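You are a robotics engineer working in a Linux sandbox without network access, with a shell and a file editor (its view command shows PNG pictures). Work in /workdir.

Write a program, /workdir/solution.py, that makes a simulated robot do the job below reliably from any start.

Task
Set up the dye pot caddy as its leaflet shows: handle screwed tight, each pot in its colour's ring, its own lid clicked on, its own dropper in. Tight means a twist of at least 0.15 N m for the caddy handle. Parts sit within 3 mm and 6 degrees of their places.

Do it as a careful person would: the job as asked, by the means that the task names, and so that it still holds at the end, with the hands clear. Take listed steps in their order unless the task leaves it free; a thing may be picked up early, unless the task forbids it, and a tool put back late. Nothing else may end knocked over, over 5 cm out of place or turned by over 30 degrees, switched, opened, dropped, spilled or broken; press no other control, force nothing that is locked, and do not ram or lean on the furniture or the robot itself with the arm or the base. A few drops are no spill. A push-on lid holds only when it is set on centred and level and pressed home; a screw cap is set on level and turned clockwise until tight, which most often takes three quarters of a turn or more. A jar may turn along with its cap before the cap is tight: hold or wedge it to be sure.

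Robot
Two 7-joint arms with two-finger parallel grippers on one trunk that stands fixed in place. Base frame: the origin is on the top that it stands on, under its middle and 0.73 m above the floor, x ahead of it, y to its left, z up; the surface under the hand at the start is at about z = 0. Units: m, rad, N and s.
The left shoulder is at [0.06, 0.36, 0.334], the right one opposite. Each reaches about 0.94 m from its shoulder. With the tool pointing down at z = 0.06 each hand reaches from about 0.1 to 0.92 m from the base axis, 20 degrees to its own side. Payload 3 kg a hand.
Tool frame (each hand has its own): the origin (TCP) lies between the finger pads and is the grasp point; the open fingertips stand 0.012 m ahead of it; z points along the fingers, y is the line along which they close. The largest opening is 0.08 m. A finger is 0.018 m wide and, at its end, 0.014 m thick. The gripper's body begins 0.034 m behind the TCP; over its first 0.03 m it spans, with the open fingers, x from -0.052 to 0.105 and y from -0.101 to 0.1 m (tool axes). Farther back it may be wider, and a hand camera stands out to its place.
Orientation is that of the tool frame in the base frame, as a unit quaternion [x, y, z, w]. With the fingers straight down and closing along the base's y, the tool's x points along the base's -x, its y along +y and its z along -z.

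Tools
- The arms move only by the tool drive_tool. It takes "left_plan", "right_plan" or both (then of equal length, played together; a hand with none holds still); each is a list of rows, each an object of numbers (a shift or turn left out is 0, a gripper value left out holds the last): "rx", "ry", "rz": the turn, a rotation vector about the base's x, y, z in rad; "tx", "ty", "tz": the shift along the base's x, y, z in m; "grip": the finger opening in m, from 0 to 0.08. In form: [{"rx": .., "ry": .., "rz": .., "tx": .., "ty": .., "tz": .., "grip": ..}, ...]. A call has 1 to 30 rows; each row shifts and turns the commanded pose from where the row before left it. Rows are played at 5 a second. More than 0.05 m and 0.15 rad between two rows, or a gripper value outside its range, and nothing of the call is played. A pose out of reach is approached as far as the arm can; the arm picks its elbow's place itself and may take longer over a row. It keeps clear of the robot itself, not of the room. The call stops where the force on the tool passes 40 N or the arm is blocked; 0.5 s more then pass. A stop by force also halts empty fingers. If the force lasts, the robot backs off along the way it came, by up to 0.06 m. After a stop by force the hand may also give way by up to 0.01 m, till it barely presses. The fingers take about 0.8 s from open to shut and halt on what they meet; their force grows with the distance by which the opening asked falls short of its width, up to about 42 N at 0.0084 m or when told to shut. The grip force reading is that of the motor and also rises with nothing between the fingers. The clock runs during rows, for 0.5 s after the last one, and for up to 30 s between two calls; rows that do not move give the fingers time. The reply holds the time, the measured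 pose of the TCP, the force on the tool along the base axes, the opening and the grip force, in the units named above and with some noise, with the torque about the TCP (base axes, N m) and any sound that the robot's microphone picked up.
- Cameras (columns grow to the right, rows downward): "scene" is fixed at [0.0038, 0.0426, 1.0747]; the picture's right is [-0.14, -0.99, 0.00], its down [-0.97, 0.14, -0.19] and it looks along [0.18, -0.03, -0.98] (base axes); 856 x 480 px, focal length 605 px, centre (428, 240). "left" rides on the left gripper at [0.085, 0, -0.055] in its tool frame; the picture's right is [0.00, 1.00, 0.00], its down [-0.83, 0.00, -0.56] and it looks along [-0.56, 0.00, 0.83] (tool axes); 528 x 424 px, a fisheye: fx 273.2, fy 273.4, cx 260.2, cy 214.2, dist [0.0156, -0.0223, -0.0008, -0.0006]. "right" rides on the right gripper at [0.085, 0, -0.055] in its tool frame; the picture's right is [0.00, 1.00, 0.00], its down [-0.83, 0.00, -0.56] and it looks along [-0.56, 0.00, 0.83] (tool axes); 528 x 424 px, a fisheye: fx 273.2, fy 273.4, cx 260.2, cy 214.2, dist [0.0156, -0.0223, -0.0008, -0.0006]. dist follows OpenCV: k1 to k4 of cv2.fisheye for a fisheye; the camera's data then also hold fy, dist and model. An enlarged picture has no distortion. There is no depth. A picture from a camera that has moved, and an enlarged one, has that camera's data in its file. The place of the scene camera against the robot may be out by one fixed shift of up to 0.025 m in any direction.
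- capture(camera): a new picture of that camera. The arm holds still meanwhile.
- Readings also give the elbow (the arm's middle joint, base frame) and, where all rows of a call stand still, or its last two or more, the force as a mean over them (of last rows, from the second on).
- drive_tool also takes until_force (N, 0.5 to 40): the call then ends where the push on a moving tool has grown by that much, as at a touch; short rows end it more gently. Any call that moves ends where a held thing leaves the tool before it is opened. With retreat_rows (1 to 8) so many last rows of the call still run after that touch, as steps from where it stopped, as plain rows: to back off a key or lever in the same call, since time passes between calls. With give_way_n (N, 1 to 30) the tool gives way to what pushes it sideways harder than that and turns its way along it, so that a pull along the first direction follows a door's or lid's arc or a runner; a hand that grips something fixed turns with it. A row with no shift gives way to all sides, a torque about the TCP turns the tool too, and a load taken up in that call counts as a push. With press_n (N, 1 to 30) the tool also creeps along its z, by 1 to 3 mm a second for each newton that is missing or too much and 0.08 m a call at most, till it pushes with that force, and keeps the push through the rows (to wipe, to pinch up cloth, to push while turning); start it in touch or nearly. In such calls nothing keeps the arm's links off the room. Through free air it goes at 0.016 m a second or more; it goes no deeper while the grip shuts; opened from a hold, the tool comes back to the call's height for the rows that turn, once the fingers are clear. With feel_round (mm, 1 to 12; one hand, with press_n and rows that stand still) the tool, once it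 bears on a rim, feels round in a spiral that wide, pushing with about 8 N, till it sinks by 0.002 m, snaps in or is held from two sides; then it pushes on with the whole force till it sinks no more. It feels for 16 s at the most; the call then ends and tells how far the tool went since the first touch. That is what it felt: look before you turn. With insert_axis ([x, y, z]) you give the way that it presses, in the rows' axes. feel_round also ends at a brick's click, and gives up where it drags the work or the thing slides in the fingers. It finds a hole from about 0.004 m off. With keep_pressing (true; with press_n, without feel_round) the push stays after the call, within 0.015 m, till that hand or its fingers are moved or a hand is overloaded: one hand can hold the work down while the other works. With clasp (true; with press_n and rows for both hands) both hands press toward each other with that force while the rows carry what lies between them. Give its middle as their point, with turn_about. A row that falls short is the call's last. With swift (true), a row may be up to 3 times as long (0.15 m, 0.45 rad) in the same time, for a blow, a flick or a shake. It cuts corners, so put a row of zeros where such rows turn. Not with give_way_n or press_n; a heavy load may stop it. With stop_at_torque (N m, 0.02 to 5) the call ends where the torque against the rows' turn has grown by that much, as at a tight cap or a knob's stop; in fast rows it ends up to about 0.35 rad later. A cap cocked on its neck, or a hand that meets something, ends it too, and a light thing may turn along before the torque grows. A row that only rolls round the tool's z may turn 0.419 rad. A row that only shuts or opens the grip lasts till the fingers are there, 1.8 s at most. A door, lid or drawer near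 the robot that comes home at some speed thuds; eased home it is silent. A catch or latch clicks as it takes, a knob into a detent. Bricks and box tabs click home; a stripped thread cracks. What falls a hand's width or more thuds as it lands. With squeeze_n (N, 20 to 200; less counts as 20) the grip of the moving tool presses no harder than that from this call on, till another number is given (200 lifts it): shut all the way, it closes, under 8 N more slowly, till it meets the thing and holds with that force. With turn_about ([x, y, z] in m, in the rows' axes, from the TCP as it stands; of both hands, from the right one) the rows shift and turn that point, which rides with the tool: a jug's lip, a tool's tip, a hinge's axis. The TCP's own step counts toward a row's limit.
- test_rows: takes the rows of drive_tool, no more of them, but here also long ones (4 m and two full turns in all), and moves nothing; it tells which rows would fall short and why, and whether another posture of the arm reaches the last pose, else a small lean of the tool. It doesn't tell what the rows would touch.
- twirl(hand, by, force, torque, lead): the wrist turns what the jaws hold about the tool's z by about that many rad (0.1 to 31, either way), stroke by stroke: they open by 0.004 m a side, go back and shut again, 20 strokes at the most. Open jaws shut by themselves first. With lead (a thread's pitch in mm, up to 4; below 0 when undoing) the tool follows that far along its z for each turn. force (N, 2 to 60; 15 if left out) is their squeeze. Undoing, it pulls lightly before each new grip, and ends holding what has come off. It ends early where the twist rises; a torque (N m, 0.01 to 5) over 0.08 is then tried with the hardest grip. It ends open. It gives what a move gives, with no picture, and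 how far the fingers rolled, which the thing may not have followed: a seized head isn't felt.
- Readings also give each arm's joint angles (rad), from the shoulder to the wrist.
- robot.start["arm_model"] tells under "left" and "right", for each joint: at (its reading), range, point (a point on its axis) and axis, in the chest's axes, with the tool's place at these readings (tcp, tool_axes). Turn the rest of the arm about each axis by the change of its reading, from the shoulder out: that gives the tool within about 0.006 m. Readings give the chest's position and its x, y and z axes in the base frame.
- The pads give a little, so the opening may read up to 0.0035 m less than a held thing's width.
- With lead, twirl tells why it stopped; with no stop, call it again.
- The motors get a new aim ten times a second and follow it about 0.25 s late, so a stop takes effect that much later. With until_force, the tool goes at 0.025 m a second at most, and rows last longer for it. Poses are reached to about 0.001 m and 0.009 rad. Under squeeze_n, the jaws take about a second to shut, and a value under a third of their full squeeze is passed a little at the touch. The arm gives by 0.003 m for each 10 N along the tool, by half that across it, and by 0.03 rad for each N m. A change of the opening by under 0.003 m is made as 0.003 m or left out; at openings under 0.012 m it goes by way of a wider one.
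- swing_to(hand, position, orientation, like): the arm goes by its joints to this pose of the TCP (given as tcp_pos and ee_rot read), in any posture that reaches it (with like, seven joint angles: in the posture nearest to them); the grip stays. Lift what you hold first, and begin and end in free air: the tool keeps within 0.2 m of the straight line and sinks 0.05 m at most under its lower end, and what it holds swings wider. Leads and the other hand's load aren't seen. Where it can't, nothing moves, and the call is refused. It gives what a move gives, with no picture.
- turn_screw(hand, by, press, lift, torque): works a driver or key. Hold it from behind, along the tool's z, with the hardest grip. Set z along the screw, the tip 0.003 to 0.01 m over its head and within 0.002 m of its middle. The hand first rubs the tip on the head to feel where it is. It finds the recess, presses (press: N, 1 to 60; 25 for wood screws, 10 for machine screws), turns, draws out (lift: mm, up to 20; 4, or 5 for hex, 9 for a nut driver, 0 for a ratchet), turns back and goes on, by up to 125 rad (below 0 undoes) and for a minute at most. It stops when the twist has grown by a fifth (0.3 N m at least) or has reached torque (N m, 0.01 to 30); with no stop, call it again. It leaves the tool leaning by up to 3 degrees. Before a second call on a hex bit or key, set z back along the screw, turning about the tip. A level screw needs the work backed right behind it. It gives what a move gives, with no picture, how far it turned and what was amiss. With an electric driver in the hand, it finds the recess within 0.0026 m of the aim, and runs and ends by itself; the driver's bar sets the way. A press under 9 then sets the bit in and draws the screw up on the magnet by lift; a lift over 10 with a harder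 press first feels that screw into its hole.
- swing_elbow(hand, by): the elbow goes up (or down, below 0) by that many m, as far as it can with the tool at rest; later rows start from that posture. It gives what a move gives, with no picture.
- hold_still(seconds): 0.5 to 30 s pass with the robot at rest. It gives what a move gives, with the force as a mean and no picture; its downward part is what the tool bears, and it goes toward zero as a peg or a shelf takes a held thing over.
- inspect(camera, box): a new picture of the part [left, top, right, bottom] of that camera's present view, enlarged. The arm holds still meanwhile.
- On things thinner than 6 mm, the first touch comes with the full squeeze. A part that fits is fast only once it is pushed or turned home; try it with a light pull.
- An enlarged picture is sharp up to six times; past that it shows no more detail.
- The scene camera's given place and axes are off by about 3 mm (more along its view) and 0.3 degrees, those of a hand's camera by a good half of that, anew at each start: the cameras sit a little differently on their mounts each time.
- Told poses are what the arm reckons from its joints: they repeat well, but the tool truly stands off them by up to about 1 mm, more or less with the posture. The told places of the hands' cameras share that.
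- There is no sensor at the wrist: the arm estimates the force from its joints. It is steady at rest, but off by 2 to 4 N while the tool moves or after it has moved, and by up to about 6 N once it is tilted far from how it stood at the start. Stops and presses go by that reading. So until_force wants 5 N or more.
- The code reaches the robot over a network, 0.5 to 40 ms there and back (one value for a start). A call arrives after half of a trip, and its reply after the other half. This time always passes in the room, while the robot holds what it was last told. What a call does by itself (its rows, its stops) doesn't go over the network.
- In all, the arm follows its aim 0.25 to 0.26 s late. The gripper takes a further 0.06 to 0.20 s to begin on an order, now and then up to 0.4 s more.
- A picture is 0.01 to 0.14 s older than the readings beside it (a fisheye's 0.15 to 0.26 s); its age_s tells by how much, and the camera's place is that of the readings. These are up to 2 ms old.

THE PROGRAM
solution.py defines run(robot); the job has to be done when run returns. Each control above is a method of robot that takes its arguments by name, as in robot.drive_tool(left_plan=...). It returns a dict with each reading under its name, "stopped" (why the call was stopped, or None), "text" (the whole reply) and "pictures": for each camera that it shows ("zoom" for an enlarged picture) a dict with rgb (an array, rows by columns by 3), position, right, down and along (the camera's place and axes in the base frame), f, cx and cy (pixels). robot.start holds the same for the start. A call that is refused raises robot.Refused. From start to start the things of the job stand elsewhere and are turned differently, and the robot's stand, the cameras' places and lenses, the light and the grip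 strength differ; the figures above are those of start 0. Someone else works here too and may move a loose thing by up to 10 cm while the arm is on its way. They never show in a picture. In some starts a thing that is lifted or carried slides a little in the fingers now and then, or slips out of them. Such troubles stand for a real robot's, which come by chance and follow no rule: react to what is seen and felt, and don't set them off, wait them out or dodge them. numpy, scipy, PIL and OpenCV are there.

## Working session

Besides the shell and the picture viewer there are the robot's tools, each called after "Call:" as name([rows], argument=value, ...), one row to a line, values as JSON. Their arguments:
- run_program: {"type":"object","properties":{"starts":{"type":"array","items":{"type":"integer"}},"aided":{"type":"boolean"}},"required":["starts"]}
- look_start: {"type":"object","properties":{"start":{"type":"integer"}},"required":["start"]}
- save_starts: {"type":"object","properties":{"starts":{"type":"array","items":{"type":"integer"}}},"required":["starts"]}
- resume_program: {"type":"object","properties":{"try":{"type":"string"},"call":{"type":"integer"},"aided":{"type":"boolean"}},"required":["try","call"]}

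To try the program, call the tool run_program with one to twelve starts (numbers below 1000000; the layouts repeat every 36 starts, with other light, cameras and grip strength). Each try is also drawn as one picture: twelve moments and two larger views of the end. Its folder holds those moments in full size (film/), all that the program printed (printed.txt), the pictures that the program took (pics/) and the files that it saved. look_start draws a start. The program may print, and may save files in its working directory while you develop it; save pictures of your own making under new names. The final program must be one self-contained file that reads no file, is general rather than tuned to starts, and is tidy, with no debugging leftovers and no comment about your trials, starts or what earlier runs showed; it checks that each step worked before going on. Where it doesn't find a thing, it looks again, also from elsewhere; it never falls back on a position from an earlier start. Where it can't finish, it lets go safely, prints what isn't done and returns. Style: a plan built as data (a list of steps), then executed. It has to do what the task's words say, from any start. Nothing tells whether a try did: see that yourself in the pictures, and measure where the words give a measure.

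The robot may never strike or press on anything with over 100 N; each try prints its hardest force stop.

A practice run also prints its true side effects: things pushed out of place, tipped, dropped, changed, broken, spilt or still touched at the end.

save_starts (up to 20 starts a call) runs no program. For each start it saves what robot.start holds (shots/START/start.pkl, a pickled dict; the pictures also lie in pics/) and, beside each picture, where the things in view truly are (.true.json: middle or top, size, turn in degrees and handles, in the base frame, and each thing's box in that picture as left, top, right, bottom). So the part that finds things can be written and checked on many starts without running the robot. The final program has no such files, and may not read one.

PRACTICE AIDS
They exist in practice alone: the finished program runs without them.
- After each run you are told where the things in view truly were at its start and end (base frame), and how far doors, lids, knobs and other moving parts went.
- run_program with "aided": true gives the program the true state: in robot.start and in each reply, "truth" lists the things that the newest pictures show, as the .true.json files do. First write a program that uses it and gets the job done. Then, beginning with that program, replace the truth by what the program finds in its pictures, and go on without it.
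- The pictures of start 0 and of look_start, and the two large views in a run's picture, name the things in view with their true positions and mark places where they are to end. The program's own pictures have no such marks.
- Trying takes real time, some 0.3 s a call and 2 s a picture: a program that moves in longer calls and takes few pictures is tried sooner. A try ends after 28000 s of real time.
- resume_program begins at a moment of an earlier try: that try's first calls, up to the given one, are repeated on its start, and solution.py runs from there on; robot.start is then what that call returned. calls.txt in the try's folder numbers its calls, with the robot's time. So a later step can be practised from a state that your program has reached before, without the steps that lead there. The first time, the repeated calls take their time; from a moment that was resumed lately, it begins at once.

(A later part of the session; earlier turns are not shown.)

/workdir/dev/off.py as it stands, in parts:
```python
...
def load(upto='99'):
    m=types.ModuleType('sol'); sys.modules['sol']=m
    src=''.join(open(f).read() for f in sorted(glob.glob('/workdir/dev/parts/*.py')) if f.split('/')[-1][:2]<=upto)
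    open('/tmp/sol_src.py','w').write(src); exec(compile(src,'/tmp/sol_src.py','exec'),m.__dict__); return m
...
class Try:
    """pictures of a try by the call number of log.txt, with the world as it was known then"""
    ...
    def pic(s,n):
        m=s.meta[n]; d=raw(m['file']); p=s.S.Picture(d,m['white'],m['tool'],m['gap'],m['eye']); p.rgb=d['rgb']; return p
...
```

```bash
cd /workdir; cat dev/tail.py dev/off.py dev/fake.py dev/lg.sh dev/ed.py dev/build.sh; ls runs; ls runs/021*; df -h . | tail -1
```

```text
# ---- debug harness (not part of the final program)
import time as _time, traceback as _tb, pickle as _pk
np.set_printoptions(precision=4, suppress=True, linewidth=200)
_L = open('log.txt', 'w'); _S = {'n': 0, 'truth': [], 'job': None}
def _log(*a):
    job = _S['job']; print('%4d %6.1f' % (_S['n'], job.arms.now['time'] if job else 0), *a, file=_L, flush=True)
def _true(kind, point):
    name = {'handle': 'caddy handle', 'pot': 'dye pot', 'lid': 'pot lid', 'dropper': 'dropper', 'caddy': 'pot caddy'}[kind]
    c = [t for t in _S['truth'] if t['name'] == name]
    if not c: return ''
    t = min(c, key=lambda t: length(np.array(t['centre']) - point))
    return 'ERR(mm) %s tilt %s yaw %s' % (((point - t['centre']) * 1e3).round(1), t.get('tilt'), t.get('yaw'))
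def _mid(part, pose): return placed(pose, UP * part.spec.height / 2)
_call = Arms.call
def _c(self, name, **k):
    _S['n'] += 1
    try: r = _call(self, name, **k)
    except Trouble as e:
        _S['n'] -= 0; _log('   REFUSED', str(e)[:200]); raise
    if r.get('truth'): _S['truth'] = r['truth']
    h = k.get('hand') or k.get('camera') or ('left' if 'left_plan' in k else 'right')
    o = {a: b for a, b in k.items() if not a.endswith('_plan') and a not in ('hand', 'position', 'orientation', 'like', 'camera')}
    if name in ('drive_tool', 'swing_to', 'twirl'):
        rows = k.get(h + '_plan', [])
        d = np.sum([[x.get(a, 0) for a in ('tx', 'ty', 'tz', 'rx', 'ry', 'rz')] for x in rows], 0) if rows else ''
        _log('   ', name[:5], h[0], d if name != 'swing_to' else 'dq %.2f' % np.abs(self.joints(h) - k['like']).max(), o or '', '-> p', self.tool(h)[:3, 3], 'F', np.round(r[h + '_force'], 0),
             'gap', r[h + '_finger_gap'], 'STOP: ' + r['stopped'] if r['stopped'] else '', 'HEARD ' + str(r['heard']) if r.get('heard') else '',
             'tq %s' % r[h + '_wrist_torque'] if 'stop_at_torque' in k else '')
    elif name != 'hold_still': _log('   ', name, h[0], o or '', r.get(h + ' hand would fall short') or '')
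    return r
Arms.call = _c
def _wrap(name, before=None, after=None):
    f = getattr(Job, name)
    def g(self, *a, **k):
        _S['job'] = self; t0 = _time.process_time()
        if before: _log(name, before(self, *a))
        try: r = f(self, *a, **k)
        except Trouble as e:
            _log(name, 'TROUBLE', e); raise
        if after: _log(name, after(self, r, *a), 'cpu %.1f' % (_time.process_time() - t0) if _time.process_time() - t0 > 2 else '')
        return r
    setattr(Job, name, g)
def _world(job):
    W = job.world
    _pk.dump({'parts': [(p.pose, p.home) for p in W.parts], 'caddy': W.caddy, 'leaflet': W.leaflet, 'block': W.block, 'others': W.others}, open('world%03d.pkl' % _S['n'], 'wb'))
    return ' '.join('%s:%s' % (p, 'HOME' if p.home else None if p.pose is None else str(_mid(p, p.pose)[:2].round(3)) + 'L' * int(p.lying)) for p in W.parts) + ' caddy %s %.1f' % (W.caddy[:2, 3], heading(W.caddy[:, 0]) / DEG)
def _tilt(T): return 'yaw %.0f tilt %.0f roll %.0f' % (heading(T[:, 1]) / DEG - 90, np.arctan2(T[2, 0], -T[2, 2]) / DEG, np.arcsin(T[2, 1]) / DEG)
_wrap('survey', None, lambda s, r, *a: _world(s))
_wrap('fit_part', lambda s, p: '========== %s' % p, lambda s, r, p: 'done')
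_wrap('tighten', lambda s, p: '==========', lambda s, r, p: 'done')
_wrap('recover', lambda s: '!!!!!!')
_wrap('check_surroundings')
_wrap('take', lambda s, p, o: '%s %d options' % (p, len(o)), lambda s, r, p, o: r)
_wrap('put_down', lambda s, p: p[0][:3, 3] if p else None)
_wrap('take_stance', None, lambda s, r, o: '%s %s cost %.2f q %s' % (r.hand, _tilt(r.path[-1]), r.cost, r.joints.round(2)))
_wrap('look_at', None, lambda s, r, p: '%s moved %.1f mm %s' % (p, r * 1e3, _true(p.kind, _mid(p, p.pose))))
_wrap('look_in_hand', lambda s, p: '%s axis %s' % (s.in_hand[:3, 3] * 1e3, s.in_hand[:3, 2]), lambda s, r, p: '%s axis %s %s' % (s.in_hand[:3, 3] * 1e3, s.in_hand[:3, 2], _true(s.held.kind, _mid(s.held, s.arms.tool(s.hand) @ s.in_hand))))
_wrap('look_at_place', None, lambda s, r, p: '%s caddy %s %.1f %s' % (r[:3, 3], s.world.caddy[:3, 3], heading(s.world.caddy[:, 0]) / DEG, _true('caddy', s.world.caddy[:3, 3] + [0, 0, .019])))
_wrap('seat', None, lambda s, r, p, place: '%s height %.1f mm, off %s' % (r, s.height_over(place) * 1e3, ((s.arms.tool(s.hand) @ s.in_hand)[:2, 3] - place[:2, 3]) * 1e3))
_run = run
def run(robot):
    try: _run(robot)
    except Exception:
        _log(_tb.format_exc()); print(_tb.format_exc()[-600:])
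    _log('END')
_P = []; _picture = Arms.picture
def _pic(self, hand, of=None):
    p = _picture(self, hand, of); job = _S['job']; W = job.world
    _P.append(dict(n=_S['n'], hand=hand, tool=p.tool, gap=p.gap, white=self.cameras[hand][1], eye=self.cameras[hand][2], by=_tb.extract_stack()[-2].name,
                   parts=[(q.pose, q.home) for q in W.parts], caddy=W.caddy, leaflet=W.leaflet, block=W.block, others=list(W.others),
                   held=W.parts.index(job.held) if job.held else None, in_hand=job.in_hand, truth=_S['truth']))
    _pk.dump(_P, open('pics.pkl', 'wb'))
    return p
Arms.picture = _pic
_agreement = agreement
def agreement(picture, model, pose, slack):
    r = _agreement(picture, model, pose, slack)
    if picture.dist is None: _S.setdefault('scores', []).append('%.2f' % r)
    return r
_log0 = _log
def _log(*a):
    sc = _S.pop('scores', None); _log0(*a, *(['score', *sc] if sc else []))
# offline helpers: load parts as one module + survey pictures
import glob, json, sys, types, cv2, numpy as np
sys.path.insert(0,'/workdir/dev')
from layouts import things
from montage import montage
def load(upto='99'):
    m=types.ModuleType('sol'); sys.modules['sol']=m
    src=''.join(open(f).read() for f in sorted(glob.glob('/workdir/dev/parts/*.py')) if f.split('/')[-1][:2]<=upto)
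    open('/tmp/sol_src.py','w').write(src); exec(compile(src,'/tmp/sol_src.py','exec'),m.__dict__); return m
def raw(f):
    d=json.load(open(f[:-4]+'.json')); d['rgb']=cv2.imread(f)[...,::-1].copy(); return d
CAMAX=np.array([[0,1,0],[-.8255,0,-.5644],[-.5644,0,.8255]])
def tool_of(S,d):
    A=np.array([d['right'],d['down'],d['along']]); R=A.T@CAMAX; return S.pose_of(np.array(d['position'])-R@[.085,0,-.055],R)
def picture(S,f,hand=None,gap=.08,**k):
    hand=hand or ('left' if 'left' in f.split('/')[-1] else 'right'); d=raw(f)
    p=S.Picture(d,S.white_of(raw('/'.join(f.split('/')[:-1])+f'/000_{hand}.png')['rgb']),tool_of(S,d),gap,**k); p.rgb=d['rgb']; return p
SURV=(0,1,3,7,9,10,11,13,15,19,21,29)
def survey(S,s): return [picture(S,f) for f in sorted(glob.glob(f'/workdir/runs/013_start{s}/pics/*.png')) if '000_' not in f]
def draw(S,p,items,scale=1):
    im=cv2.resize(p.rgb[...,::-1].copy(),None,fx=scale,fy=scale,interpolation=cv2.INTER_CUBIC)
    for model,pose in items:
        for c,X,N in S.outline(p,model,pose):
            for u in p.project(X): cv2.circle(im,tuple(np.int32(((u+.5)*scale-.5)*16)),int(16*max(.6,.4*scale)),(255,0,255),-1,cv2.LINE_AA,4)
    return im
def calibrated(S,f,hand=None,gap=.08):
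    hand=hand or ('left' if 'left' in f.split('/')[-1] else 'right')
    return picture(S,f,hand,gap,eye_error=S.eye_error_of([picture(S,'/'.join(f.split('/')[:-1])+f'/000_{hand}.png')]))
def survey(S,s): return [calibrated(S,f) for f in sorted(glob.glob(f'/workdir/runs/013_start{s}/pics/*.png')) if '000_' not in f]
import pickle
class Try:
    """pictures of a try by the call number of log.txt, with the world as it was known then"""
    def __init__(s,S,R):
        s.S=S; s.R=R=glob.glob(f'/workdir/runs/{R}*')[0]; meta=pickle.load(open(R+'/pics.pkl','rb'))
        files=[f for f in sorted(glob.glob(R+'/pics/*.png'),key=lambda f:int(f.split('/')[-1].split('_')[0])) if '/000_' not in f]
        s.meta={m['n']:dict(m,file=f) for m,f in zip(meta,files)}
    def pic(s,n):
        m=s.meta[n]; d=raw(m['file']); p=s.S.Picture(d,m['white'],m['tool'],m['gap'],m['eye']); p.rgb=d['rgb']; return p
    def world(s,n):
        m=s.meta[n]; W=s.S.World()
        for p,(pose,home) in zip(W.parts,m['parts']): p.pose,p.home=pose,home
        W.caddy,W.leaflet,W.block,W.others=m['caddy'],m['leaflet'],m['block'],m['others']; return W
# kinematic dry run of the planner on true layouts
import sys,time,pickle; sys.path.insert(0,'/workdir/dev')
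from off import *
from scipy.spatial.transform import Rotation
S=load()
EXTRA={3:[('lid',.185,-.352)],9:[('lid',.078,-.195)],11:[('lid',.208,-.444)],15:[('pot',.08,.099),('lid',.151,-.082)],19:[('pot',.072,.132)]}
OTHERS=pickle.load(open('/workdir/dev/others.pkl','rb'))
def true_world(s,W):
    T=things(s); rng=np.random.default_rng(s)
    g=lambda n:[t for t in T if t['name']==n]
    c=g('pot caddy')[0]; W.caddy=S.pose_of([*c['centre'][:2],0],S.about_z(np.radians(c['yaw'])))
    l=g('dye pot caddy leaflet')[0]; W.leaflet=S.pose_of([l['centre'][0]-.0965,l['centre'][1],0])
    h=g('caddy handle')[0]; a=np.radians(h['yaw'])
    W.handle.pose=S.pose_of([*(np.array(h['centre'][:2])-.067*np.array([np.cos(a),np.sin(a)])),0],S.about_z(a))@list(W.handle.rests())[1][0]
    for kind,n in (('pot','dye pot'),('lid','pot lid'),('dropper','dropper')):
        pts=[t['centre'][:2] for t in g(n)]+[e[1:] for e in EXTRA.get(s,[]) if e[0]==kind]
        for col,p in zip(rng.permutation(S.COLOURS),pts):
            part=W.part(kind,str(col)); part.pose=S.pose_of([*p,part.spec.stands])
    b=g('dropper block')[0]; W.block=S.solid(b['centre'],.04,np.array(b['size'][:2])/2,yaw=np.radians(b['yaw']))
    W.others=OTHERS.get(s) or [S.tent(S.pose_of(W.leaflet[:3,3]+[0,sd*.95,0]),.4) for sd in (1,-1)]
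class FakeArms(S.Arms):
    def __init__(s,start):
        s.q={h:np.array(start[h+'_joint angles']) for h in S.HANDS}; s.g={h:.08 for h in S.HANDS}; s.heard=[]; s.log=[]; s.way=0; s.job=None
    def tool(s,h): return S.link_poses(h,s.q[h])[6,0]
    def joints(s,h): return s.q[h]
    def gap(s,h): return s.g[h]
    def push(s,h): return 0
    def call(s,n,**k): return {'stopped':None}
    def drive(s,h,rows,**o):
        T=s.tool(h)
        for r in rows:
            T=S.pose_of(T[:3,3]+[r.get(k,0) for k in('tx','ty','tz')],S.turn_by([r.get(k,0) for k in('rx','ry','rz')])@T[:3,:3])
            q,ok=S.follow(h,s.q[h][None],T[None]); s.q[h]=q[0]
            if not ok[0]: s.log.append('short')
            if 'grip' in r: s.g[h]=r['grip'] or s.job.last.width
        if 'stop_at_torque' in o: return 'torque'
    def swing(s,h,q): s.way+=np.abs(q-s.q[h]).max(); s.q[h]=q; s.log.append('s')
    def picture(s,h,of=None): return None
class FakeJob(S.Job):
    def survey(s,*a,**k):
        W=s.world; rd=W.read; W.read=lambda *a,**k:None
        super().survey(); W.read=rd
    def check_surroundings(s): pass
    def look_at(s,p): return 0
    def look_in_hand(s,p): pass
    def look_at_place(s,p): return s.world.place_of(p)
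    def seat(s,p,place): s.lower(place,p.spec.entry-p.spec.seat); return True
    def take_stance(s,o):
        r=super().take_stance(o); s.last=r.grasp or s.last; return r
    def take(s,part,o):
        r=super().take(part,o); T=s.arms.tool(s.hand); s.notes.append(('' if part is s.cur else part.kind+':')+'%s%+.0f'%(s.hand[0],np.degrees(np.arctan2(T[2,0],-T[2,2])))+('R%.0f'%np.degrees(np.arcsin(T[2,1])) if abs(T[2,1])>.05 else '')); return r
def dry(s,W=None):
    start=pickle.load(open(f'/workdir/shots/{s}/start.pkl','rb'))
    class R: pass
    R.start=start; job=FakeJob(R); job.arms=FakeArms(start); job.arms.job=job; job.notes=[]
    t0=time.time(); out=[]
    job.raise_hands(); job.survey()
    if W is None: true_world(s,job.world)
    else: job.world=W
    for st in S.plan_for(job):
        job.cur=st.part; job.notes=[]; t1=time.time()
        if st.action==job.tighten: continue
        if st.part.pose is None: out.append('?'); st.part.home=True; continue
        p0=st.part.pose[:2,3].round(2)
        try: st.action(st.part); out.append(','.join(job.notes))
        except S.Trouble as e:
            out.append(f'[{st.part} {p0}: {e}]'); st.part.home=True; job.held=None
            job.arms.q={h:S.PARKED.copy() for h in S.HANDS}
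    job.finish()
    print(s,*out,'| swings',job.arms.log.count('s'),'short',job.arms.log.count('short'),'way %.0f'%job.arms.way,'t %.0f'%(time.time()-t0),flush=True)
if __name__=='__main__':
    for s in map(int,sys.argv[1:]): dry(s)

#!/bin/bash
# short view of a try's log
grep -vE '^ *[0-9]+ +[0-9.]+     (swing|capture|test_rows|inspect)|take True|options$|fit_part done' "$1/log.txt" | grep -vP '^ *\d+ +[\d.]+     drive(?!.*(STOP|HEARD|press_n))' | grep -vP 'look_in_hand.*\]$' | sed -E 's/STOP: stopped in row ([0-9]+) \([a-z ]+\): the /STOP\1 /; s/ +/ /g; s/insert_axis.: \[0, 0, -1\]//' | cut -c1-${2:-170}
def sub(p,a,b,new):
    s=open(p).read(); i=s.index(a); j=s.index(b,i) if b else len(s); open(p,'w').write(s[:i]+new+s[j:])
def rep(p,a,new):
    s=open(p).read(); assert a in s,(p,a); open(p,'w').write(s.replace(a,new))
H,T,V,W,B,M,J,P=['/workdir/dev/parts/%s.py'%n for n in('10_head','20_things','30_vision','40_world','50_body','60_motion','70_job','80_plan')]
#!/bin/bash
# usage: dev/build.sh [tail files]
cd /workdir; cat dev/parts/*.py "$@" > solution.py; python -m py_compile solution.py && wc -l solution.py
002_start1
005_start0
006_start0
007_start28
008_start0
009_start0
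010_start0
011_start0
012_start0
013_start0
013_start1
013_start10
013_start11
013_start13
013_start15
013_start19
013_start21
013_start29
013_start3
013_start7
013_start9
014_start0
015_start0
016_start0
017_start0
018_start0
019_start0
020_start0
021_start10
021_start26
021_start3
021_start4
runs/021_start10:
calls.txt
film
film.png
log.txt
pics
pics.pkl
printed.txt
solution.py
world031.pkl
world111.pkl
world137.pkl
world163.pkl
world421.pkl
world498.pkl
world524.pkl
world550.pkl
world576.pkl
world674.pkl
world766.pkl
world857.pkl

runs/021_start26:
calls.txt
film
film.png
log.txt
pics
pics.pkl
printed.txt
solution.py
world030.pkl
world416.pkl
world541.pkl
world629.pkl

runs/021_start3:
calls.txt
film
film.png
log.txt
pics
pics.pkl
printed.txt
solution.py
world031.pkl
world083.pkl
world109.pkl
world135.pkl
world161.pkl
world214.pkl
world374.pkl
world400.pkl
world426.pkl
world452.pkl
world630.pkl

runs/021_start4:
calls.txt
film
film.png
log.txt
pics
pics.pkl
printed.txt
solution.py
world031.pkl
world276.pkl
world462.pkl
world551.pkl
world637.pkl
world726.pkl
/dev/vda        252G  2.0G   80G   3% /
```

```bash
cd /workdir; dev/lg.sh runs/021_start26 190 | awk '$1>250' | head -120
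```

```text
 254 399.1 look_in_hand [ 5.5042 0.448 23.5345] axis [-0.1721 -0.001 -0.9851] ERR(mm) [-0. -0.6 2.1] tilt 0 yaw 142.0 score 0.97 0.97
 257 402.6 take_stance right yaw -182 tilt -10 roll -0 cost 0.37 q [ 0.61 0.2 0.25 2.18 0.11 0.88 -2.33] 
 260 403.6 look_in_hand [ 5.7824 -0.2946 23.3175] axis [-0.1699 0.0009 -0.9855] ERR(mm) [-0. 0.5 2.2] tilt 0 yaw -175.0 score 0.95 0.95
 260 403.6 look_at_place [0.3893 0.0613 0.0575] caddy [0.3271 0.016 0.0005] -99.4 ERR(mm) [-3.9 5. 0.5] tilt 0 yaw -96.0 score 0.79
 263 408.4 drive r [ 0. 0.0001 -0.0219 0.002 0.0024 -0.002 ] {'until_force': 7} -> p [0.3882 0.061 0.0903] F [ 0. -1. -2.] gap 0.0166 STOP5 force on the tool changed by as much as was asked;
 264 410.1 drive r [0 0 0 0 0 0] {'press_n': 18, '} -> p [0.3895 0.0618 0.0829] F [-1. -6. 18.] gap 0.0166 HEARD snap 
 264 410.1 seat True height 1.4 mm, off [2.0398 0.6204] 
 268 416.0 fit_part ========== yellow lid
 274 429.1 take_stance left yaw -142 tilt -10 roll 0 cost 1.02 q [ 1. 0.5 0.36 2.09 -0.02 0.51 -1.16] 
 277 430.1 look_at yellow lid moved 1.6 mm ERR(mm) [-0.4 0.3 0.9] tilt 0 yaw -146.0 score 0.92
 282 438.7 look_in_hand [ 4.9771 -0.8726 25.3131] axis [-0.1716 0.0048 -0.9851] ERR(mm) [-0.2 0.8 1.3] tilt 0 yaw -146.0 score 0.95 0.93
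 284 441.5 take_stance left yaw -197 tilt -10 roll 0 cost 0.13 q [ 0.61 0.16 0.28 2.23 0.07 0.9 -2.59] 
 287 442.5 look_in_hand [ 4.9824 -0.8546 24.8159] axis [-0.1703 0.0049 -0.9854] ERR(mm) [1.4 0.7 1.6] tilt 0 yaw 160.0 score 0.89 0.90
 287 442.5 look_at_place [ 0.3792 -0.0482 0.0576] caddy [0.3353 0.015 0.0006] -99.4 ERR(mm) [4.3 4. 0.6] tilt 0 yaw -96.0 score 0.78
 289 446.1 drive l [ 0.0001 0. -0.0227 0.0024 0.0035 -0.0003] {'until_force': 7} -> p [ 0.3784 -0.049 0.0916] F [-1. 0. 3.] gap 0.0166 STOP5 force on the tool changed by as much as was asked
 290 447.8 drive l [0 0 0 0 0 0] {'press_n': 18, '} -> p [ 0.3803 -0.0501 0.0835] F [-2. 2. 18.] gap 0.0166 HEARD snap 
 290 447.8 seat True height 0.6 mm, off [ 2.1067 -1.4996] 
 293 452.4 fit_part ========== green lid
 299 468.0 take_stance right yaw -232 tilt -10 roll 0 cost 1.42 q [ 0.77 0.93 0.66 1.5 -0.52 0.8 -0.68] 
 302 469.0 look_at green lid moved 0.2 mm ERR(mm) [-0.7 0.9 0.3] tilt 0 yaw 125.0 score 0.91
 307 477.0 look_in_hand [ 5.4037 0.4233 23.7886] axis [-0.1732 -0.0013 -0.9849] ERR(mm) [-0.7 0. 1.7] tilt 0 yaw 125.0 score 0.89 0.87
 310 481.8 take_stance right yaw -17 tilt -10 roll -0 cost 0.33 q [ 1.18 0.05 -0.06 2.41 -0.27 0.67 1.63] 
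 313 482.8 look_in_hand [ 7.8105 0.0329 23.2091] axis [-0.1761 -0.0002 -0.9844] ERR(mm) [-2.2 0.6 2.4] tilt 0 yaw -19.0 score 0.82 0.79
 313 482.8 look_at_place [0.2821 0.0708 0.0577] caddy [0.3265 0.0074 0.0007] -99.4 ERR(mm) [-4.5 -3.6 0.7] tilt 0 yaw -96.0 score 0.89
 316 487.6 drive r [ 0.0001 -0.0003 -0.0223 0.0056 -0.0038 0.0023] {'until_force': 7} -> p [0.2856 0.071 0.0906] F [ 0. -0. -2.] gap 0.0166 STOP5 force on the tool changed by as much as was 
 317 489.3 drive r [0 0 0 0 0 0] {'press_n': 18, '} -> p [0.2849 0.0717 0.0829] F [-2. -3. 19.] gap 0.0166 HEARD snap 
 317 489.3 seat True height 1.0 mm, off [-0.6528 2.0367] 
 321 495.0 fit_part ========== blue lid
 324 502.7 take_stance right yaw -142 tilt -20 roll 0 cost 2.42 q [ 0.76 0.16 0.52 2.55 0.18 0.74 -2.66] 
 327 503.8 look_at blue lid moved 1.1 mm ERR(mm) [-1.2 0.8 1. ] tilt 0 yaw -170.0 score 0.90
 333 513.3 look_in_hand [ 9.7469 -0.5437 24.1396] axis [-0.3377 -0.0036 -0.9412] ERR(mm) [-0.9 0.4 1.6] tilt 0 yaw -170.0 score 0.96 0.89
 336 518.2 take_stance right yaw 51 tilt -20 roll -0 cost 0.95 q [ 0.58 -0.37 0.6 2.95 0.55 0.19 -0.23] 
 339 519.2 look_in_hand [11.9086 -0.0043 23.0869] axis [-0.3385 -0.0051 -0.9409] ERR(mm) [-1.2 -1.4 2.2] tilt 0 yaw 23.0 score 0.76 0.70
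 339 519.2 look_at_place [ 0.2713 -0.037 0.0577] caddy [0.3329 0.0076 0.0007] -99.4 ERR(mm) [ 1.9 -3.4 0.7] tilt 0 yaw -96.0 score 0.88
 341 523.8 drive r [ 0.0001 -0.0001 -0.0222 0.0011 -0.0027 -0. ] {'until_force': 7} -> p [ 0.2737 -0.0341 0.0926] F [-1. -1. -3.] gap 0.0167 STOP4 force on the tool changed by as much as was
 342 525.5 drive r [0 0 0 0 0 0] {'press_n': 18, '} -> p [ 0.273 -0.0354 0.084 ] F [-6. -4. 17.] gap 0.0166 HEARD snap 
 342 525.5 seat True height 0.5 mm, off [-0.1674 -0.9751] 
 345 530.1 fit_part ========== red dropper
 348 535.8 take_stance right yaw -255 tilt 0 roll 0 cost 0.61 q [ 0.93 0.52 0.16 1.78 -0.11 0.85 -0.69] 
 351 536.8 look_at red dropper moved 3.3 mm ERR(mm) [-0.9 0.1 0.7] tilt 2 yaw -92.0 score 0.98
 357 547.1 look_in_hand [ 6.5233 3.1596 82.5461] axis [-0.0553 -0.0337 -0.9979] ERR(mm) [-0.4 -2.2 2.5] tilt 2 yaw -92.0 score 0.71 0.80
 360 551.0 take_stance right yaw -182 tilt -3 roll -2 cost 0.49 q [ 0.63 0.15 0.24 2.27 0.04 0.73 -2.26] 
 363 552.0 look_in_hand [ 6.6254 2.6424 82.5596] axis [-0.0561 -0.0325 -0.9979] ERR(mm) [ 2.5 -0.6 2.4] tilt 4 yaw -19.0 score 0.84 0.78
 363 552.0 look_at_place [0.3885 0.0617 0.0197] caddy [0.327 0.016 0.0007] -99.4 ERR(mm) [-4. 5. 0.7] tilt 0 yaw -96.0 score 0.81
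 366 556.1 drive r [-0.0006 -0.0002 -0.0731 0.0035 -0.0006 -0.0021] {'until_force': 7} -> p [0.3873 0.062 0.164 ] F [ 0. -0. 0.] gap 0.0205 STOP4 force on the tool changed by as much as was 
 367 557.8 drive r [0 0 0 0 0 0] {'press_n': 7, '} -> p [0.3875 0.0625 0.1637] F [ 0. -2. 6.] gap 0.0205 
 368 574.5 drive r [0 0 0 0 0 0] {'press_n': 7, ', 'feel_round': 5} -> p [0.3866 0.0573 0.1639] F [3. 2. 5.] gap 0.0205 
 368 574.5 seat False height 61.3 mm, off [ 0.5103 -4.1103] 
 372 578.3 take_stance right yaw -182 tilt -3 roll -2 cost 0.48 q [ 0.63 0.16 0.27 2.26 0.03 0.74 -2.24] 
 375 579.3 look_in_hand [ 6.1836 2.3906 82.1104] axis [-0.0561 -0.0318 -0.9979] ERR(mm) [ 2.7 -1.2 1.9] tilt 6 yaw -18.0 score 0.68 0.73
 375 579.3 look_at_place [0.3899 0.0617 0.02 ] caddy [0.3269 0.0163 0.001 ] -99.4 ERR(mm) [-4.1 5.3 1. ] tilt 0 yaw -96.0 score 0.92
 377 582.7 drive r [ 0.0001 0.0002 -0.0726 0.0029 0.0015 0.0018] {'until_force': 7} -> p [0.3883 0.0619 0.1532] F [ 0. -2. -1.] gap 0.0205 STOP7 force on the tool changed by as much as was a
 378 584.4 drive r [0 0 0 0 0 0] {'press_n': 7, '} -> p [0.3891 0.0618 0.1527] F [-0. -2. 7.] gap 0.0205 
 379 601.1 drive r [0 0 0 0 0 0] {'press_n': 7, ', 'feel_round': 5} -> p [0.3887 0.0606 0.1439] F [-1. -1. 1.] gap 0.0205 
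 379 601.1 seat False height 41.5 mm, off [ 0.1993 -0.9659] 
 380 602.8 fit_part TROUBLE the red dropper does not go home
 380 602.8 recover !!!!!!
 380 602.8 put_down [ 0.32 -0.22 0. ]
 382 607.0 take_stance right yaw -128 tilt -3 roll -2 cost 1.28 q [ 1.18 -0.71 -0.83 2.94 -0.64 0.91 -3.1 ] 
 383 607.0 look_in_hand [-6.5593 2.1817 86.1783] axis [-0.0322 -0.0315 -0.999 ] ERR(mm) [ 0.3 0.1 -5.9] tilt 23 yaw 37.0 score 0.32 0.66
 387 613.4 drive r [0 0 0 0 0 0] -> p [ 0.326 -0.2127 0.0808] F [ 1. -2. -3.] gap 0.0406 HEARD thud 
 416 650.9 survey handle:HOME red pot:HOME yellow pot:HOME green pot:HOME blue pot:HOME red lid:HOME yellow lid:HOME green lid:HOME blue lid:HOME red dropper:[ 0.303 -0.246]L yellow dropper:
 416 650.9 fit_part ========== red dropper
 422 668.2 take_stance right yaw 47 tilt 45 roll 0 cost 0.90 q [ 0.58 0.22 -0. 2.52 -0.18 1.18 -0.1 ] 
 423 668.2 look_at red dropper moved 1.9 mm ERR(mm) [-0.4 0.8 0.5] tilt 90 yaw 136.0 score 0.97 0.75
 428 677.3 look_in_hand [48.5455 0.3391 71.088 ] axis [-0.6346 -0.0012 -0.7729] ERR(mm) [-0.7 -0.3 -0. ] tilt 90 yaw 138.0 score 0.81 0.89
 431 683.0 take_stance right yaw -118 tilt -39 roll -0 cost 0.30 q [ 0.82 0.57 0.15 1.6 -0.15 1.67 -3.21] 
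 434 684.0 look_in_hand [47.9399 0.2148 70.6748] axis [-0.6341 -0.0008 -0.7732] ERR(mm) [ 0.6 -1.4 0. ] tilt 6 yaw -75.0 score 0.77 0.78
 434 684.0 look_at_place [0.3894 0.0593 0.0195] caddy [0.33 0.0122 0.0005] -96.0 ERR(mm) [-1. 1.2 0.5] tilt 0 yaw -96.0 score 0.83
 438 692.7 drive r [-0.0005 -0.0004 -0.0726 0.0064 0.0013 -0.0004] {'until_force': 7} -> p [0.3941 0.0673 0.1055] F [ 1. -1. -0.] gap 0.0202 STOP20 force on the tool changed by as much as wa
 438 692.7 seat True height 0.9 mm, off [1.7364 1.2046] 
 440 695.5 fit_part ========== yellow dropper
 442 701.1 take_stance right yaw -262 tilt 0 roll 0 cost 0.74 q [ 1.07 0.78 0.1 1.32 -0.08 1.04 -0.52] 
 445 702.1 look_at yellow dropper moved 2.0 mm ERR(mm) [-0.2 -0.3 0.3] tilt 2 yaw -92.0 score 0.98
 450 710.6 look_in_hand [ 6.4994 -0.3856 82.2391] axis [-0.0473 0.0105 -0.9988] ERR(mm) [-0.4 -3.2 2.1] tilt 2 yaw -91.0 score 0.60 0.86
 453 714.8 take_stance right yaw -268 tilt -3 roll 1 cost 0.48 q [ 0.62 -0.08 0.15 2.57 0.09 0.63 -0.9 ] 
 456 715.8 look_in_hand [ 6.9845 -0.3354 82.3573] axis [-0.0487 0.0105 -0.9988] ERR(mm) [-0.5 -3.5 2.2] tilt 4 yaw -98.0 score 0.86 0.90
 456 715.8 look_at_place [ 0.3793 -0.0473 0.0196] caddy [0.3308 0.012 0.0006] -96.0 ERR(mm) [-0.2 1. 0.6] tilt 0 yaw -96.0 score 0.80
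 459 719.9 drive r [-0.0004 -0.0003 -0.0732 -0.0066 -0.0016 -0.0056] {'until_force': 7} -> p [ 0.3802 -0.0435 0.1632] F [ 1. -0. -3.] gap 0.0204 STOP4 force on the tool changed by as much as
 460 721.6 drive r [0 0 0 0 0 0] {'press_n': 7, '} -> p [ 0.3804 -0.0427 0.1533] F [-1. -1. 7.] gap 0.0204 
 461 738.3 drive r [0 0 0 0 0 0] {'press_n': 7, ', 'feel_round': 5} -> p [ 0.3849 -0.0428 0.1493] F [-1. -2. 4.] gap 0.0205 
 461 738.3 seat False height 47.1 mm, off [5.3042 2.3344] 
 464 741.0 take_stance right yaw -268 tilt -3 roll 1 cost 0.50 q [ 0.61 -0.08 0.16 2.57 0.1 0.63 -0.9 ] 
 467 742.0 look_in_hand [ 5.4832 -0.2811 79.3731] axis [-0.0547 0.0104 -0.9985] ERR(mm) [ 1. -7.3 2.6] tilt 15 yaw -96.0 score 0.46 0.76
 467 742.0 look_at_place [ 0.3798 -0.0472 0.0196] caddy [0.3306 0.0117 0.0006] -96.0 ERR(mm) [-0.4 0.7 0.6] tilt 0 yaw -96.0 score 0.80
 469 747.3 drive r [ 0.0007 -0.0002 -0.0731 -0.0063 0.004 -0.0011] {'until_force': 7} -> p [ 0.3802 -0.0449 0.1121] F [-0. -1. -3.] gap 0.0204 STOP17 force on the tool changed by as much as 
 470 749.1 drive r [0 0 0 0 0 0] {'press_n': 7, '} -> p [ 0.3805 -0.0449 0.0994] F [-0. -1. 3.] gap 0.0203 
 470 749.1 seat True height 0.2 mm, off [0.4148 1.5635] 
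 472 752.5 fit_part ========== green dropper
 475 757.0 take_stance right yaw -232 tilt 0 roll 0 cost 0.62 q [ 0.87 0.4 0.18 1.97 -0.1 0.78 -1.11] 
 478 758.0 look_at green dropper moved 2.6 mm ERR(mm) [-0.4 -0.2 0.4] tilt 2 yaw -91.0 score 0.97
 483 766.4 look_in_hand [ 5.9783 2.0911 82.7448] axis [-0.0542 -0.0198 -0.9983] ERR(mm) [ 0.4 -2. 1.5] tilt 2 yaw -92.0 score 0.78 0.84
 485 770.7 take_stance right yaw -13 tilt -3 roll -1 cost 0.47 q [ 0.96 0.03 0.14 2.42 -0.1 0.7 1.41] 
 488 771.7 look_in_hand [ 7.3226 1.682 83.9113] axis [-0.0562 -0.0187 -0.9982] ERR(mm) [-2.9 1.4 -0.5] tilt 4 yaw 128.0 score 0.78 0.79
 488 771.7 look_at_place [0.2822 0.0703 0.0198] caddy [0.3303 0.0102 0.0008] -96.0 ERR(mm) [-0.7 -0.8 0.8] tilt 0 yaw -96.0 score 0.91
 490 774.6 drive r [-0.0002 0.0004 -0.0733 0.0007 -0.0018 -0. ] {'until_force': 7} -> p [0.2853 0.0697 0.1634] F [ 0. -1. -0.] gap 0.0204 STOP5 force on the tool changed by as much as was as
 491 776.3 drive r [0 0 0 0 0 0] {'press_n': 7, '} -> p [0.2853 0.07 0.1632] F [ 1. -1. 7.] gap 0.0204 
 492 793.0 drive r [0 0 0 0 0 0] {'press_n': 7, ', 'feel_round': 5} -> p [0.2874 0.0653 0.1637] F [-0. -0. 4.] gap 0.0204 
 492 793.0 seat False height 59.7 mm, off [ 2.7817 -4.0167] 
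 496 797.0 take_stance right yaw -13 tilt -3 roll -1 cost 0.49 q [ 0.96 0.03 0.14 2.43 -0.1 0.69 1.41] 
 499 798.0 look_in_hand [ 6.8751 1.601 83.4845] axis [-0.056 -0.0185 -0.9983] ERR(mm) [-3.2 1.8 -0.7] tilt 7 yaw 127.0 score 0.55 0.58
 499 798.0 look_at_place [0.2823 0.0715 0.0199] caddy [0.33 0.011 0.0009] -96.0 ERR(mm) [-1. 0. 0.9] tilt 0 yaw -96.0 score 0.92
 502 802.7 drive r [-0.0002 -0.0007 -0.073 -0.0023 0.0048 -0.0002] {'until_force': 7} -> p [0.2852 0.0711 0.1523] F [ 1. -1. -2.] gap 0.0205 STOP7 force on the tool changed by as much as was
 503 804.4 drive r [0 0 0 0 0 0] {'press_n': 7, '} -> p [0.285 0.0717 0.1521] F [-2. -2. 6.] gap 0.0205 
 504 821.2 drive r [0 0 0 0 0 0] {'press_n': 7, ', 'feel_round': 5} -> p [0.2855 0.0764 0.1491] F [-0. -1. 4.] gap 0.0204 
 504 821.2 seat False height 45.4 mm, off [1.4508 5.6869] 
 506 824.2 fit_part TROUBLE the green dropper does not go home
 506 824.2 recover !!!!!!
 506 824.2 put_down [ 0.32 -0.22 0. ]
 509 834.6 take_stance right yaw -127 tilt -3 roll -1 cost 1.31 q [ 1.19 -0.73 -0.84 2.95 -0.68 0.92 -3.08] 
 510 834.6 look_in_hand [ 0.702 1.3744 83.7539] axis [-0.0595 -0.0186 -0.9981] ERR(mm) [ 1.6 2. -2.2] tilt 17 yaw 8.0 score 0.24 0.70
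 513 840.1 drive r [0 0 0 0 0 0] -> p [ 0.3236 -0.2163 0.0791] F [ 1. -1. -2.] gap 0.0404 HEARD thud 
 541 872.0 survey handle:HOME red pot:HOME yellow pot:HOME green pot:HOME blue pot:HOME red lid:HOME yellow lid:HOME green lid:HOME blue lid:HOME red dropper:HOME yellow dropper:HOME green d
 541 872.0 fit_part ========== green dropper
 547 887.4 take_stance right yaw 45 tilt 45 roll 0 cost 0.92 q [ 0.54 0.21 0.04 2.53 -0.17 1.18 -0.08] 
 548 887.4 look_at green dropper moved 3.2 mm ERR(mm) [-0.8 0.8 0.6] tilt 90 yaw -46.0 score 0.96 0.75
 553 895.6 look_in_hand [48.4206 0.0242 72.2238] axis [-0.6289 0.0027 -0.7775] ERR(mm) [-0.1 0. -0.1] tilt 90 yaw -45.0 score 0.90 0.94
 556 901.6 take_stance right yaw -89 tilt -39 roll 0 cost 0.34 q [ 0.96 0.4 0.27 1.89 -0.32 1.53 -3.37] 
 559 902.6 look_in_hand [48.06 0.1087 71.7437] axis [-0.629 0.0024 -0.7774] ERR(mm) [ 0.6 -0.2 0.4] tilt 6 yaw -132.0 score 0.58 0.56
 559 902.6 look_at_place [0.2812 0.07 0.0192] caddy [0.3302 0.0118 0.0002] -96.0 ERR(mm) [-0.8 0.8 0.2] tilt 0 yaw -96.0 score 0.81
```

View /workdir/runs/021_start26/film.png

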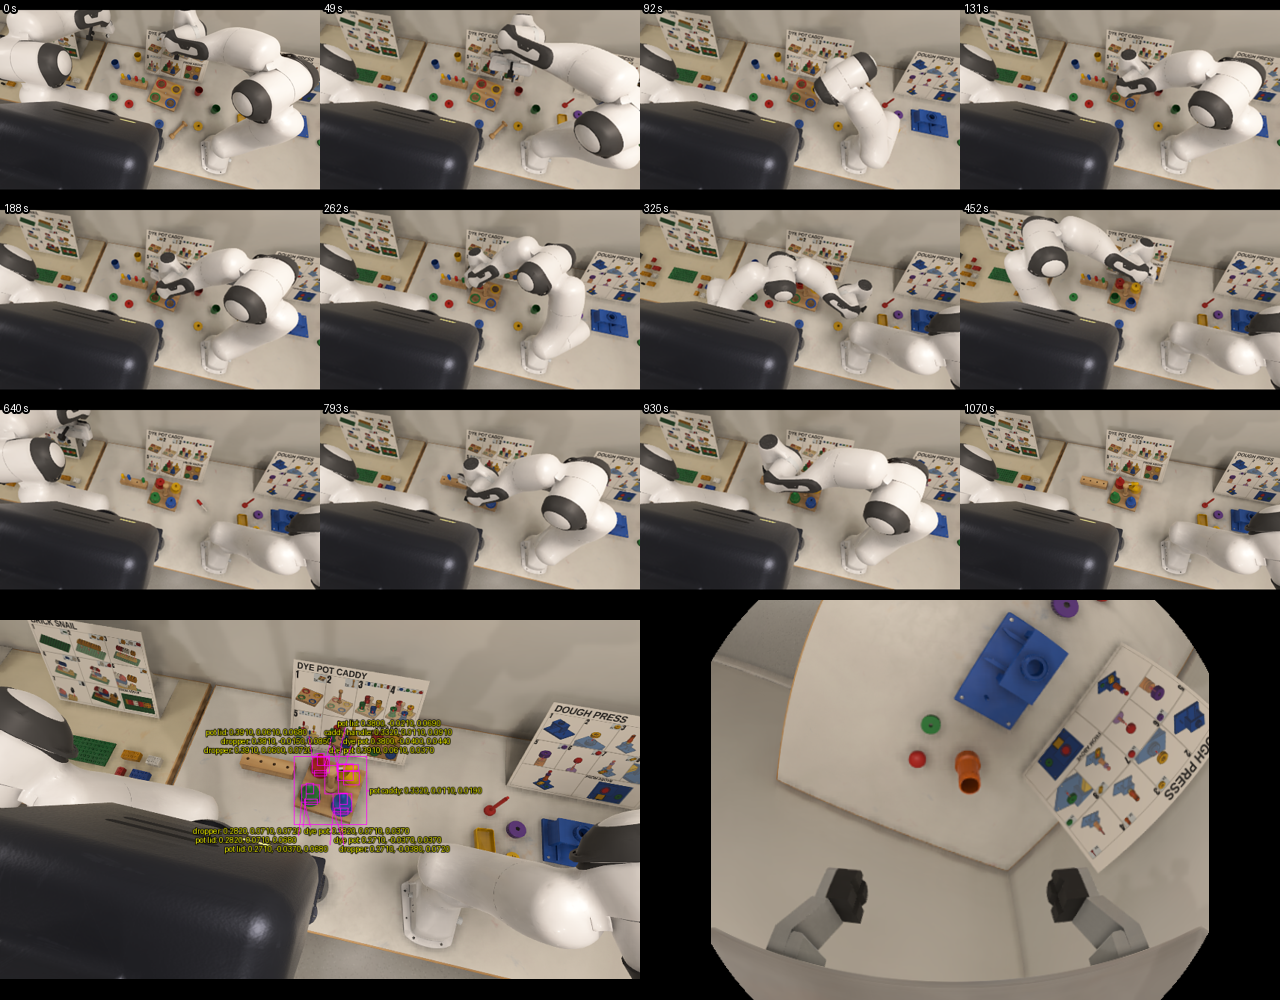

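```bash
cd /workdir; cat dev/montage.py; cat > /tmp/v1.py <<'E'
import sys; sys.path.insert(0,'/workdir/dev')
from off import *
S=load()
t=Try(S,'021_start26')
for n,m in t.meta.items():
    if 340<n<470: print(n,m['by'],m['file'].split('/')[-1],m['held'])
ims=[]
for n in (351,357,363,445,450,456):
    p=t.pic(n); ims.append(p.rgb[...,::-1]); print(p.rgb.shape,p.focal)
h=min(i.shape[0] for i in ims)
ims=[cv2.resize(i,(600,600),interpolation=cv2.INTER_AREA) for i in ims]
cv2.imwrite('view/a.png',np.vstack([np.hstack(ims[:3]),np.hstack(ims[3:])]))
E
python /tmp/v1.py
```

```text
import cv2, numpy as np, sys
def montage(files,out,cols=3,scale=0.75,labels=None):
    ims=[]
    for i,f in enumerate(files):
        im=cv2.imread(f) if isinstance(f,str) else f.copy()
        im=cv2.resize(im,None,fx=scale,fy=scale,interpolation=cv2.INTER_AREA if scale<1 else cv2.INTER_CUBIC)
        if labels: cv2.putText(im,str(labels[i]),(5,20),0,0.7,(255,0,255),2)
        ims.append(im)
    h=max(i.shape[0] for i in ims); w=max(i.shape[1] for i in ims)
    rows=(len(ims)+cols-1)//cols
    M=np.zeros((rows*h,cols*w,3),np.uint8)
    for i,im in enumerate(ims):
        r,c=divmod(i,cols); M[r*h:r*h+im.shape[0],c*w:c*w+im.shape[1]]=im
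    cv2.imwrite(out,M)
if __name__=='__main__':
    for k in range(3):
        s=list(range(k*12,k*12+12))
        montage([f'shots/{i}/pics/000_scene.png' for i in s],f'view/m{k}.png',labels=s)
350 check_surroundings 393_right.png None
351 look_at 394_zoom.png None
357 take 400_zoom.png 9
362 check_surroundings 405_right.png 9
363 look_at_place 406_zoom.png 9
374 check_surroundings 418_right.png 9
375 look_at_place 419_zoom.png 9
383 put_down 428_zoom.png 9
392 survey 437_right.png None
395 survey 440_right.png None
398 survey 443_right.png None
401 survey 446_right.png None
407 survey 453_left.png None
410 survey 456_left.png None
413 survey 459_left.png None
416 survey 462_left.png None
423 look_at 469_zoom.png None
428 take 475_zoom.png 9
433 check_surroundings 480_right.png 9
434 look_at_place 481_zoom.png 9
444 check_surroundings 491_right.png None
445 look_at 492_zoom.png None
450 take 497_zoom.png 10
455 check_surroundings 503_right.png 10
456 look_at_place 504_zoom.png 10
466 check_surroundings 514_right.png 10
467 look_at_place 515_zoom.png 10
(528, 528, 3) [1156.2 1156.2]
(528, 528, 3) [743.8 743.8]
(528, 528, 3) [517.9 517.9]
(528, 528, 3) [1157.4 1157.4]
(528, 528, 3) [740.8 740.8]
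(528, 528, 3) [517.9 517.9]
```

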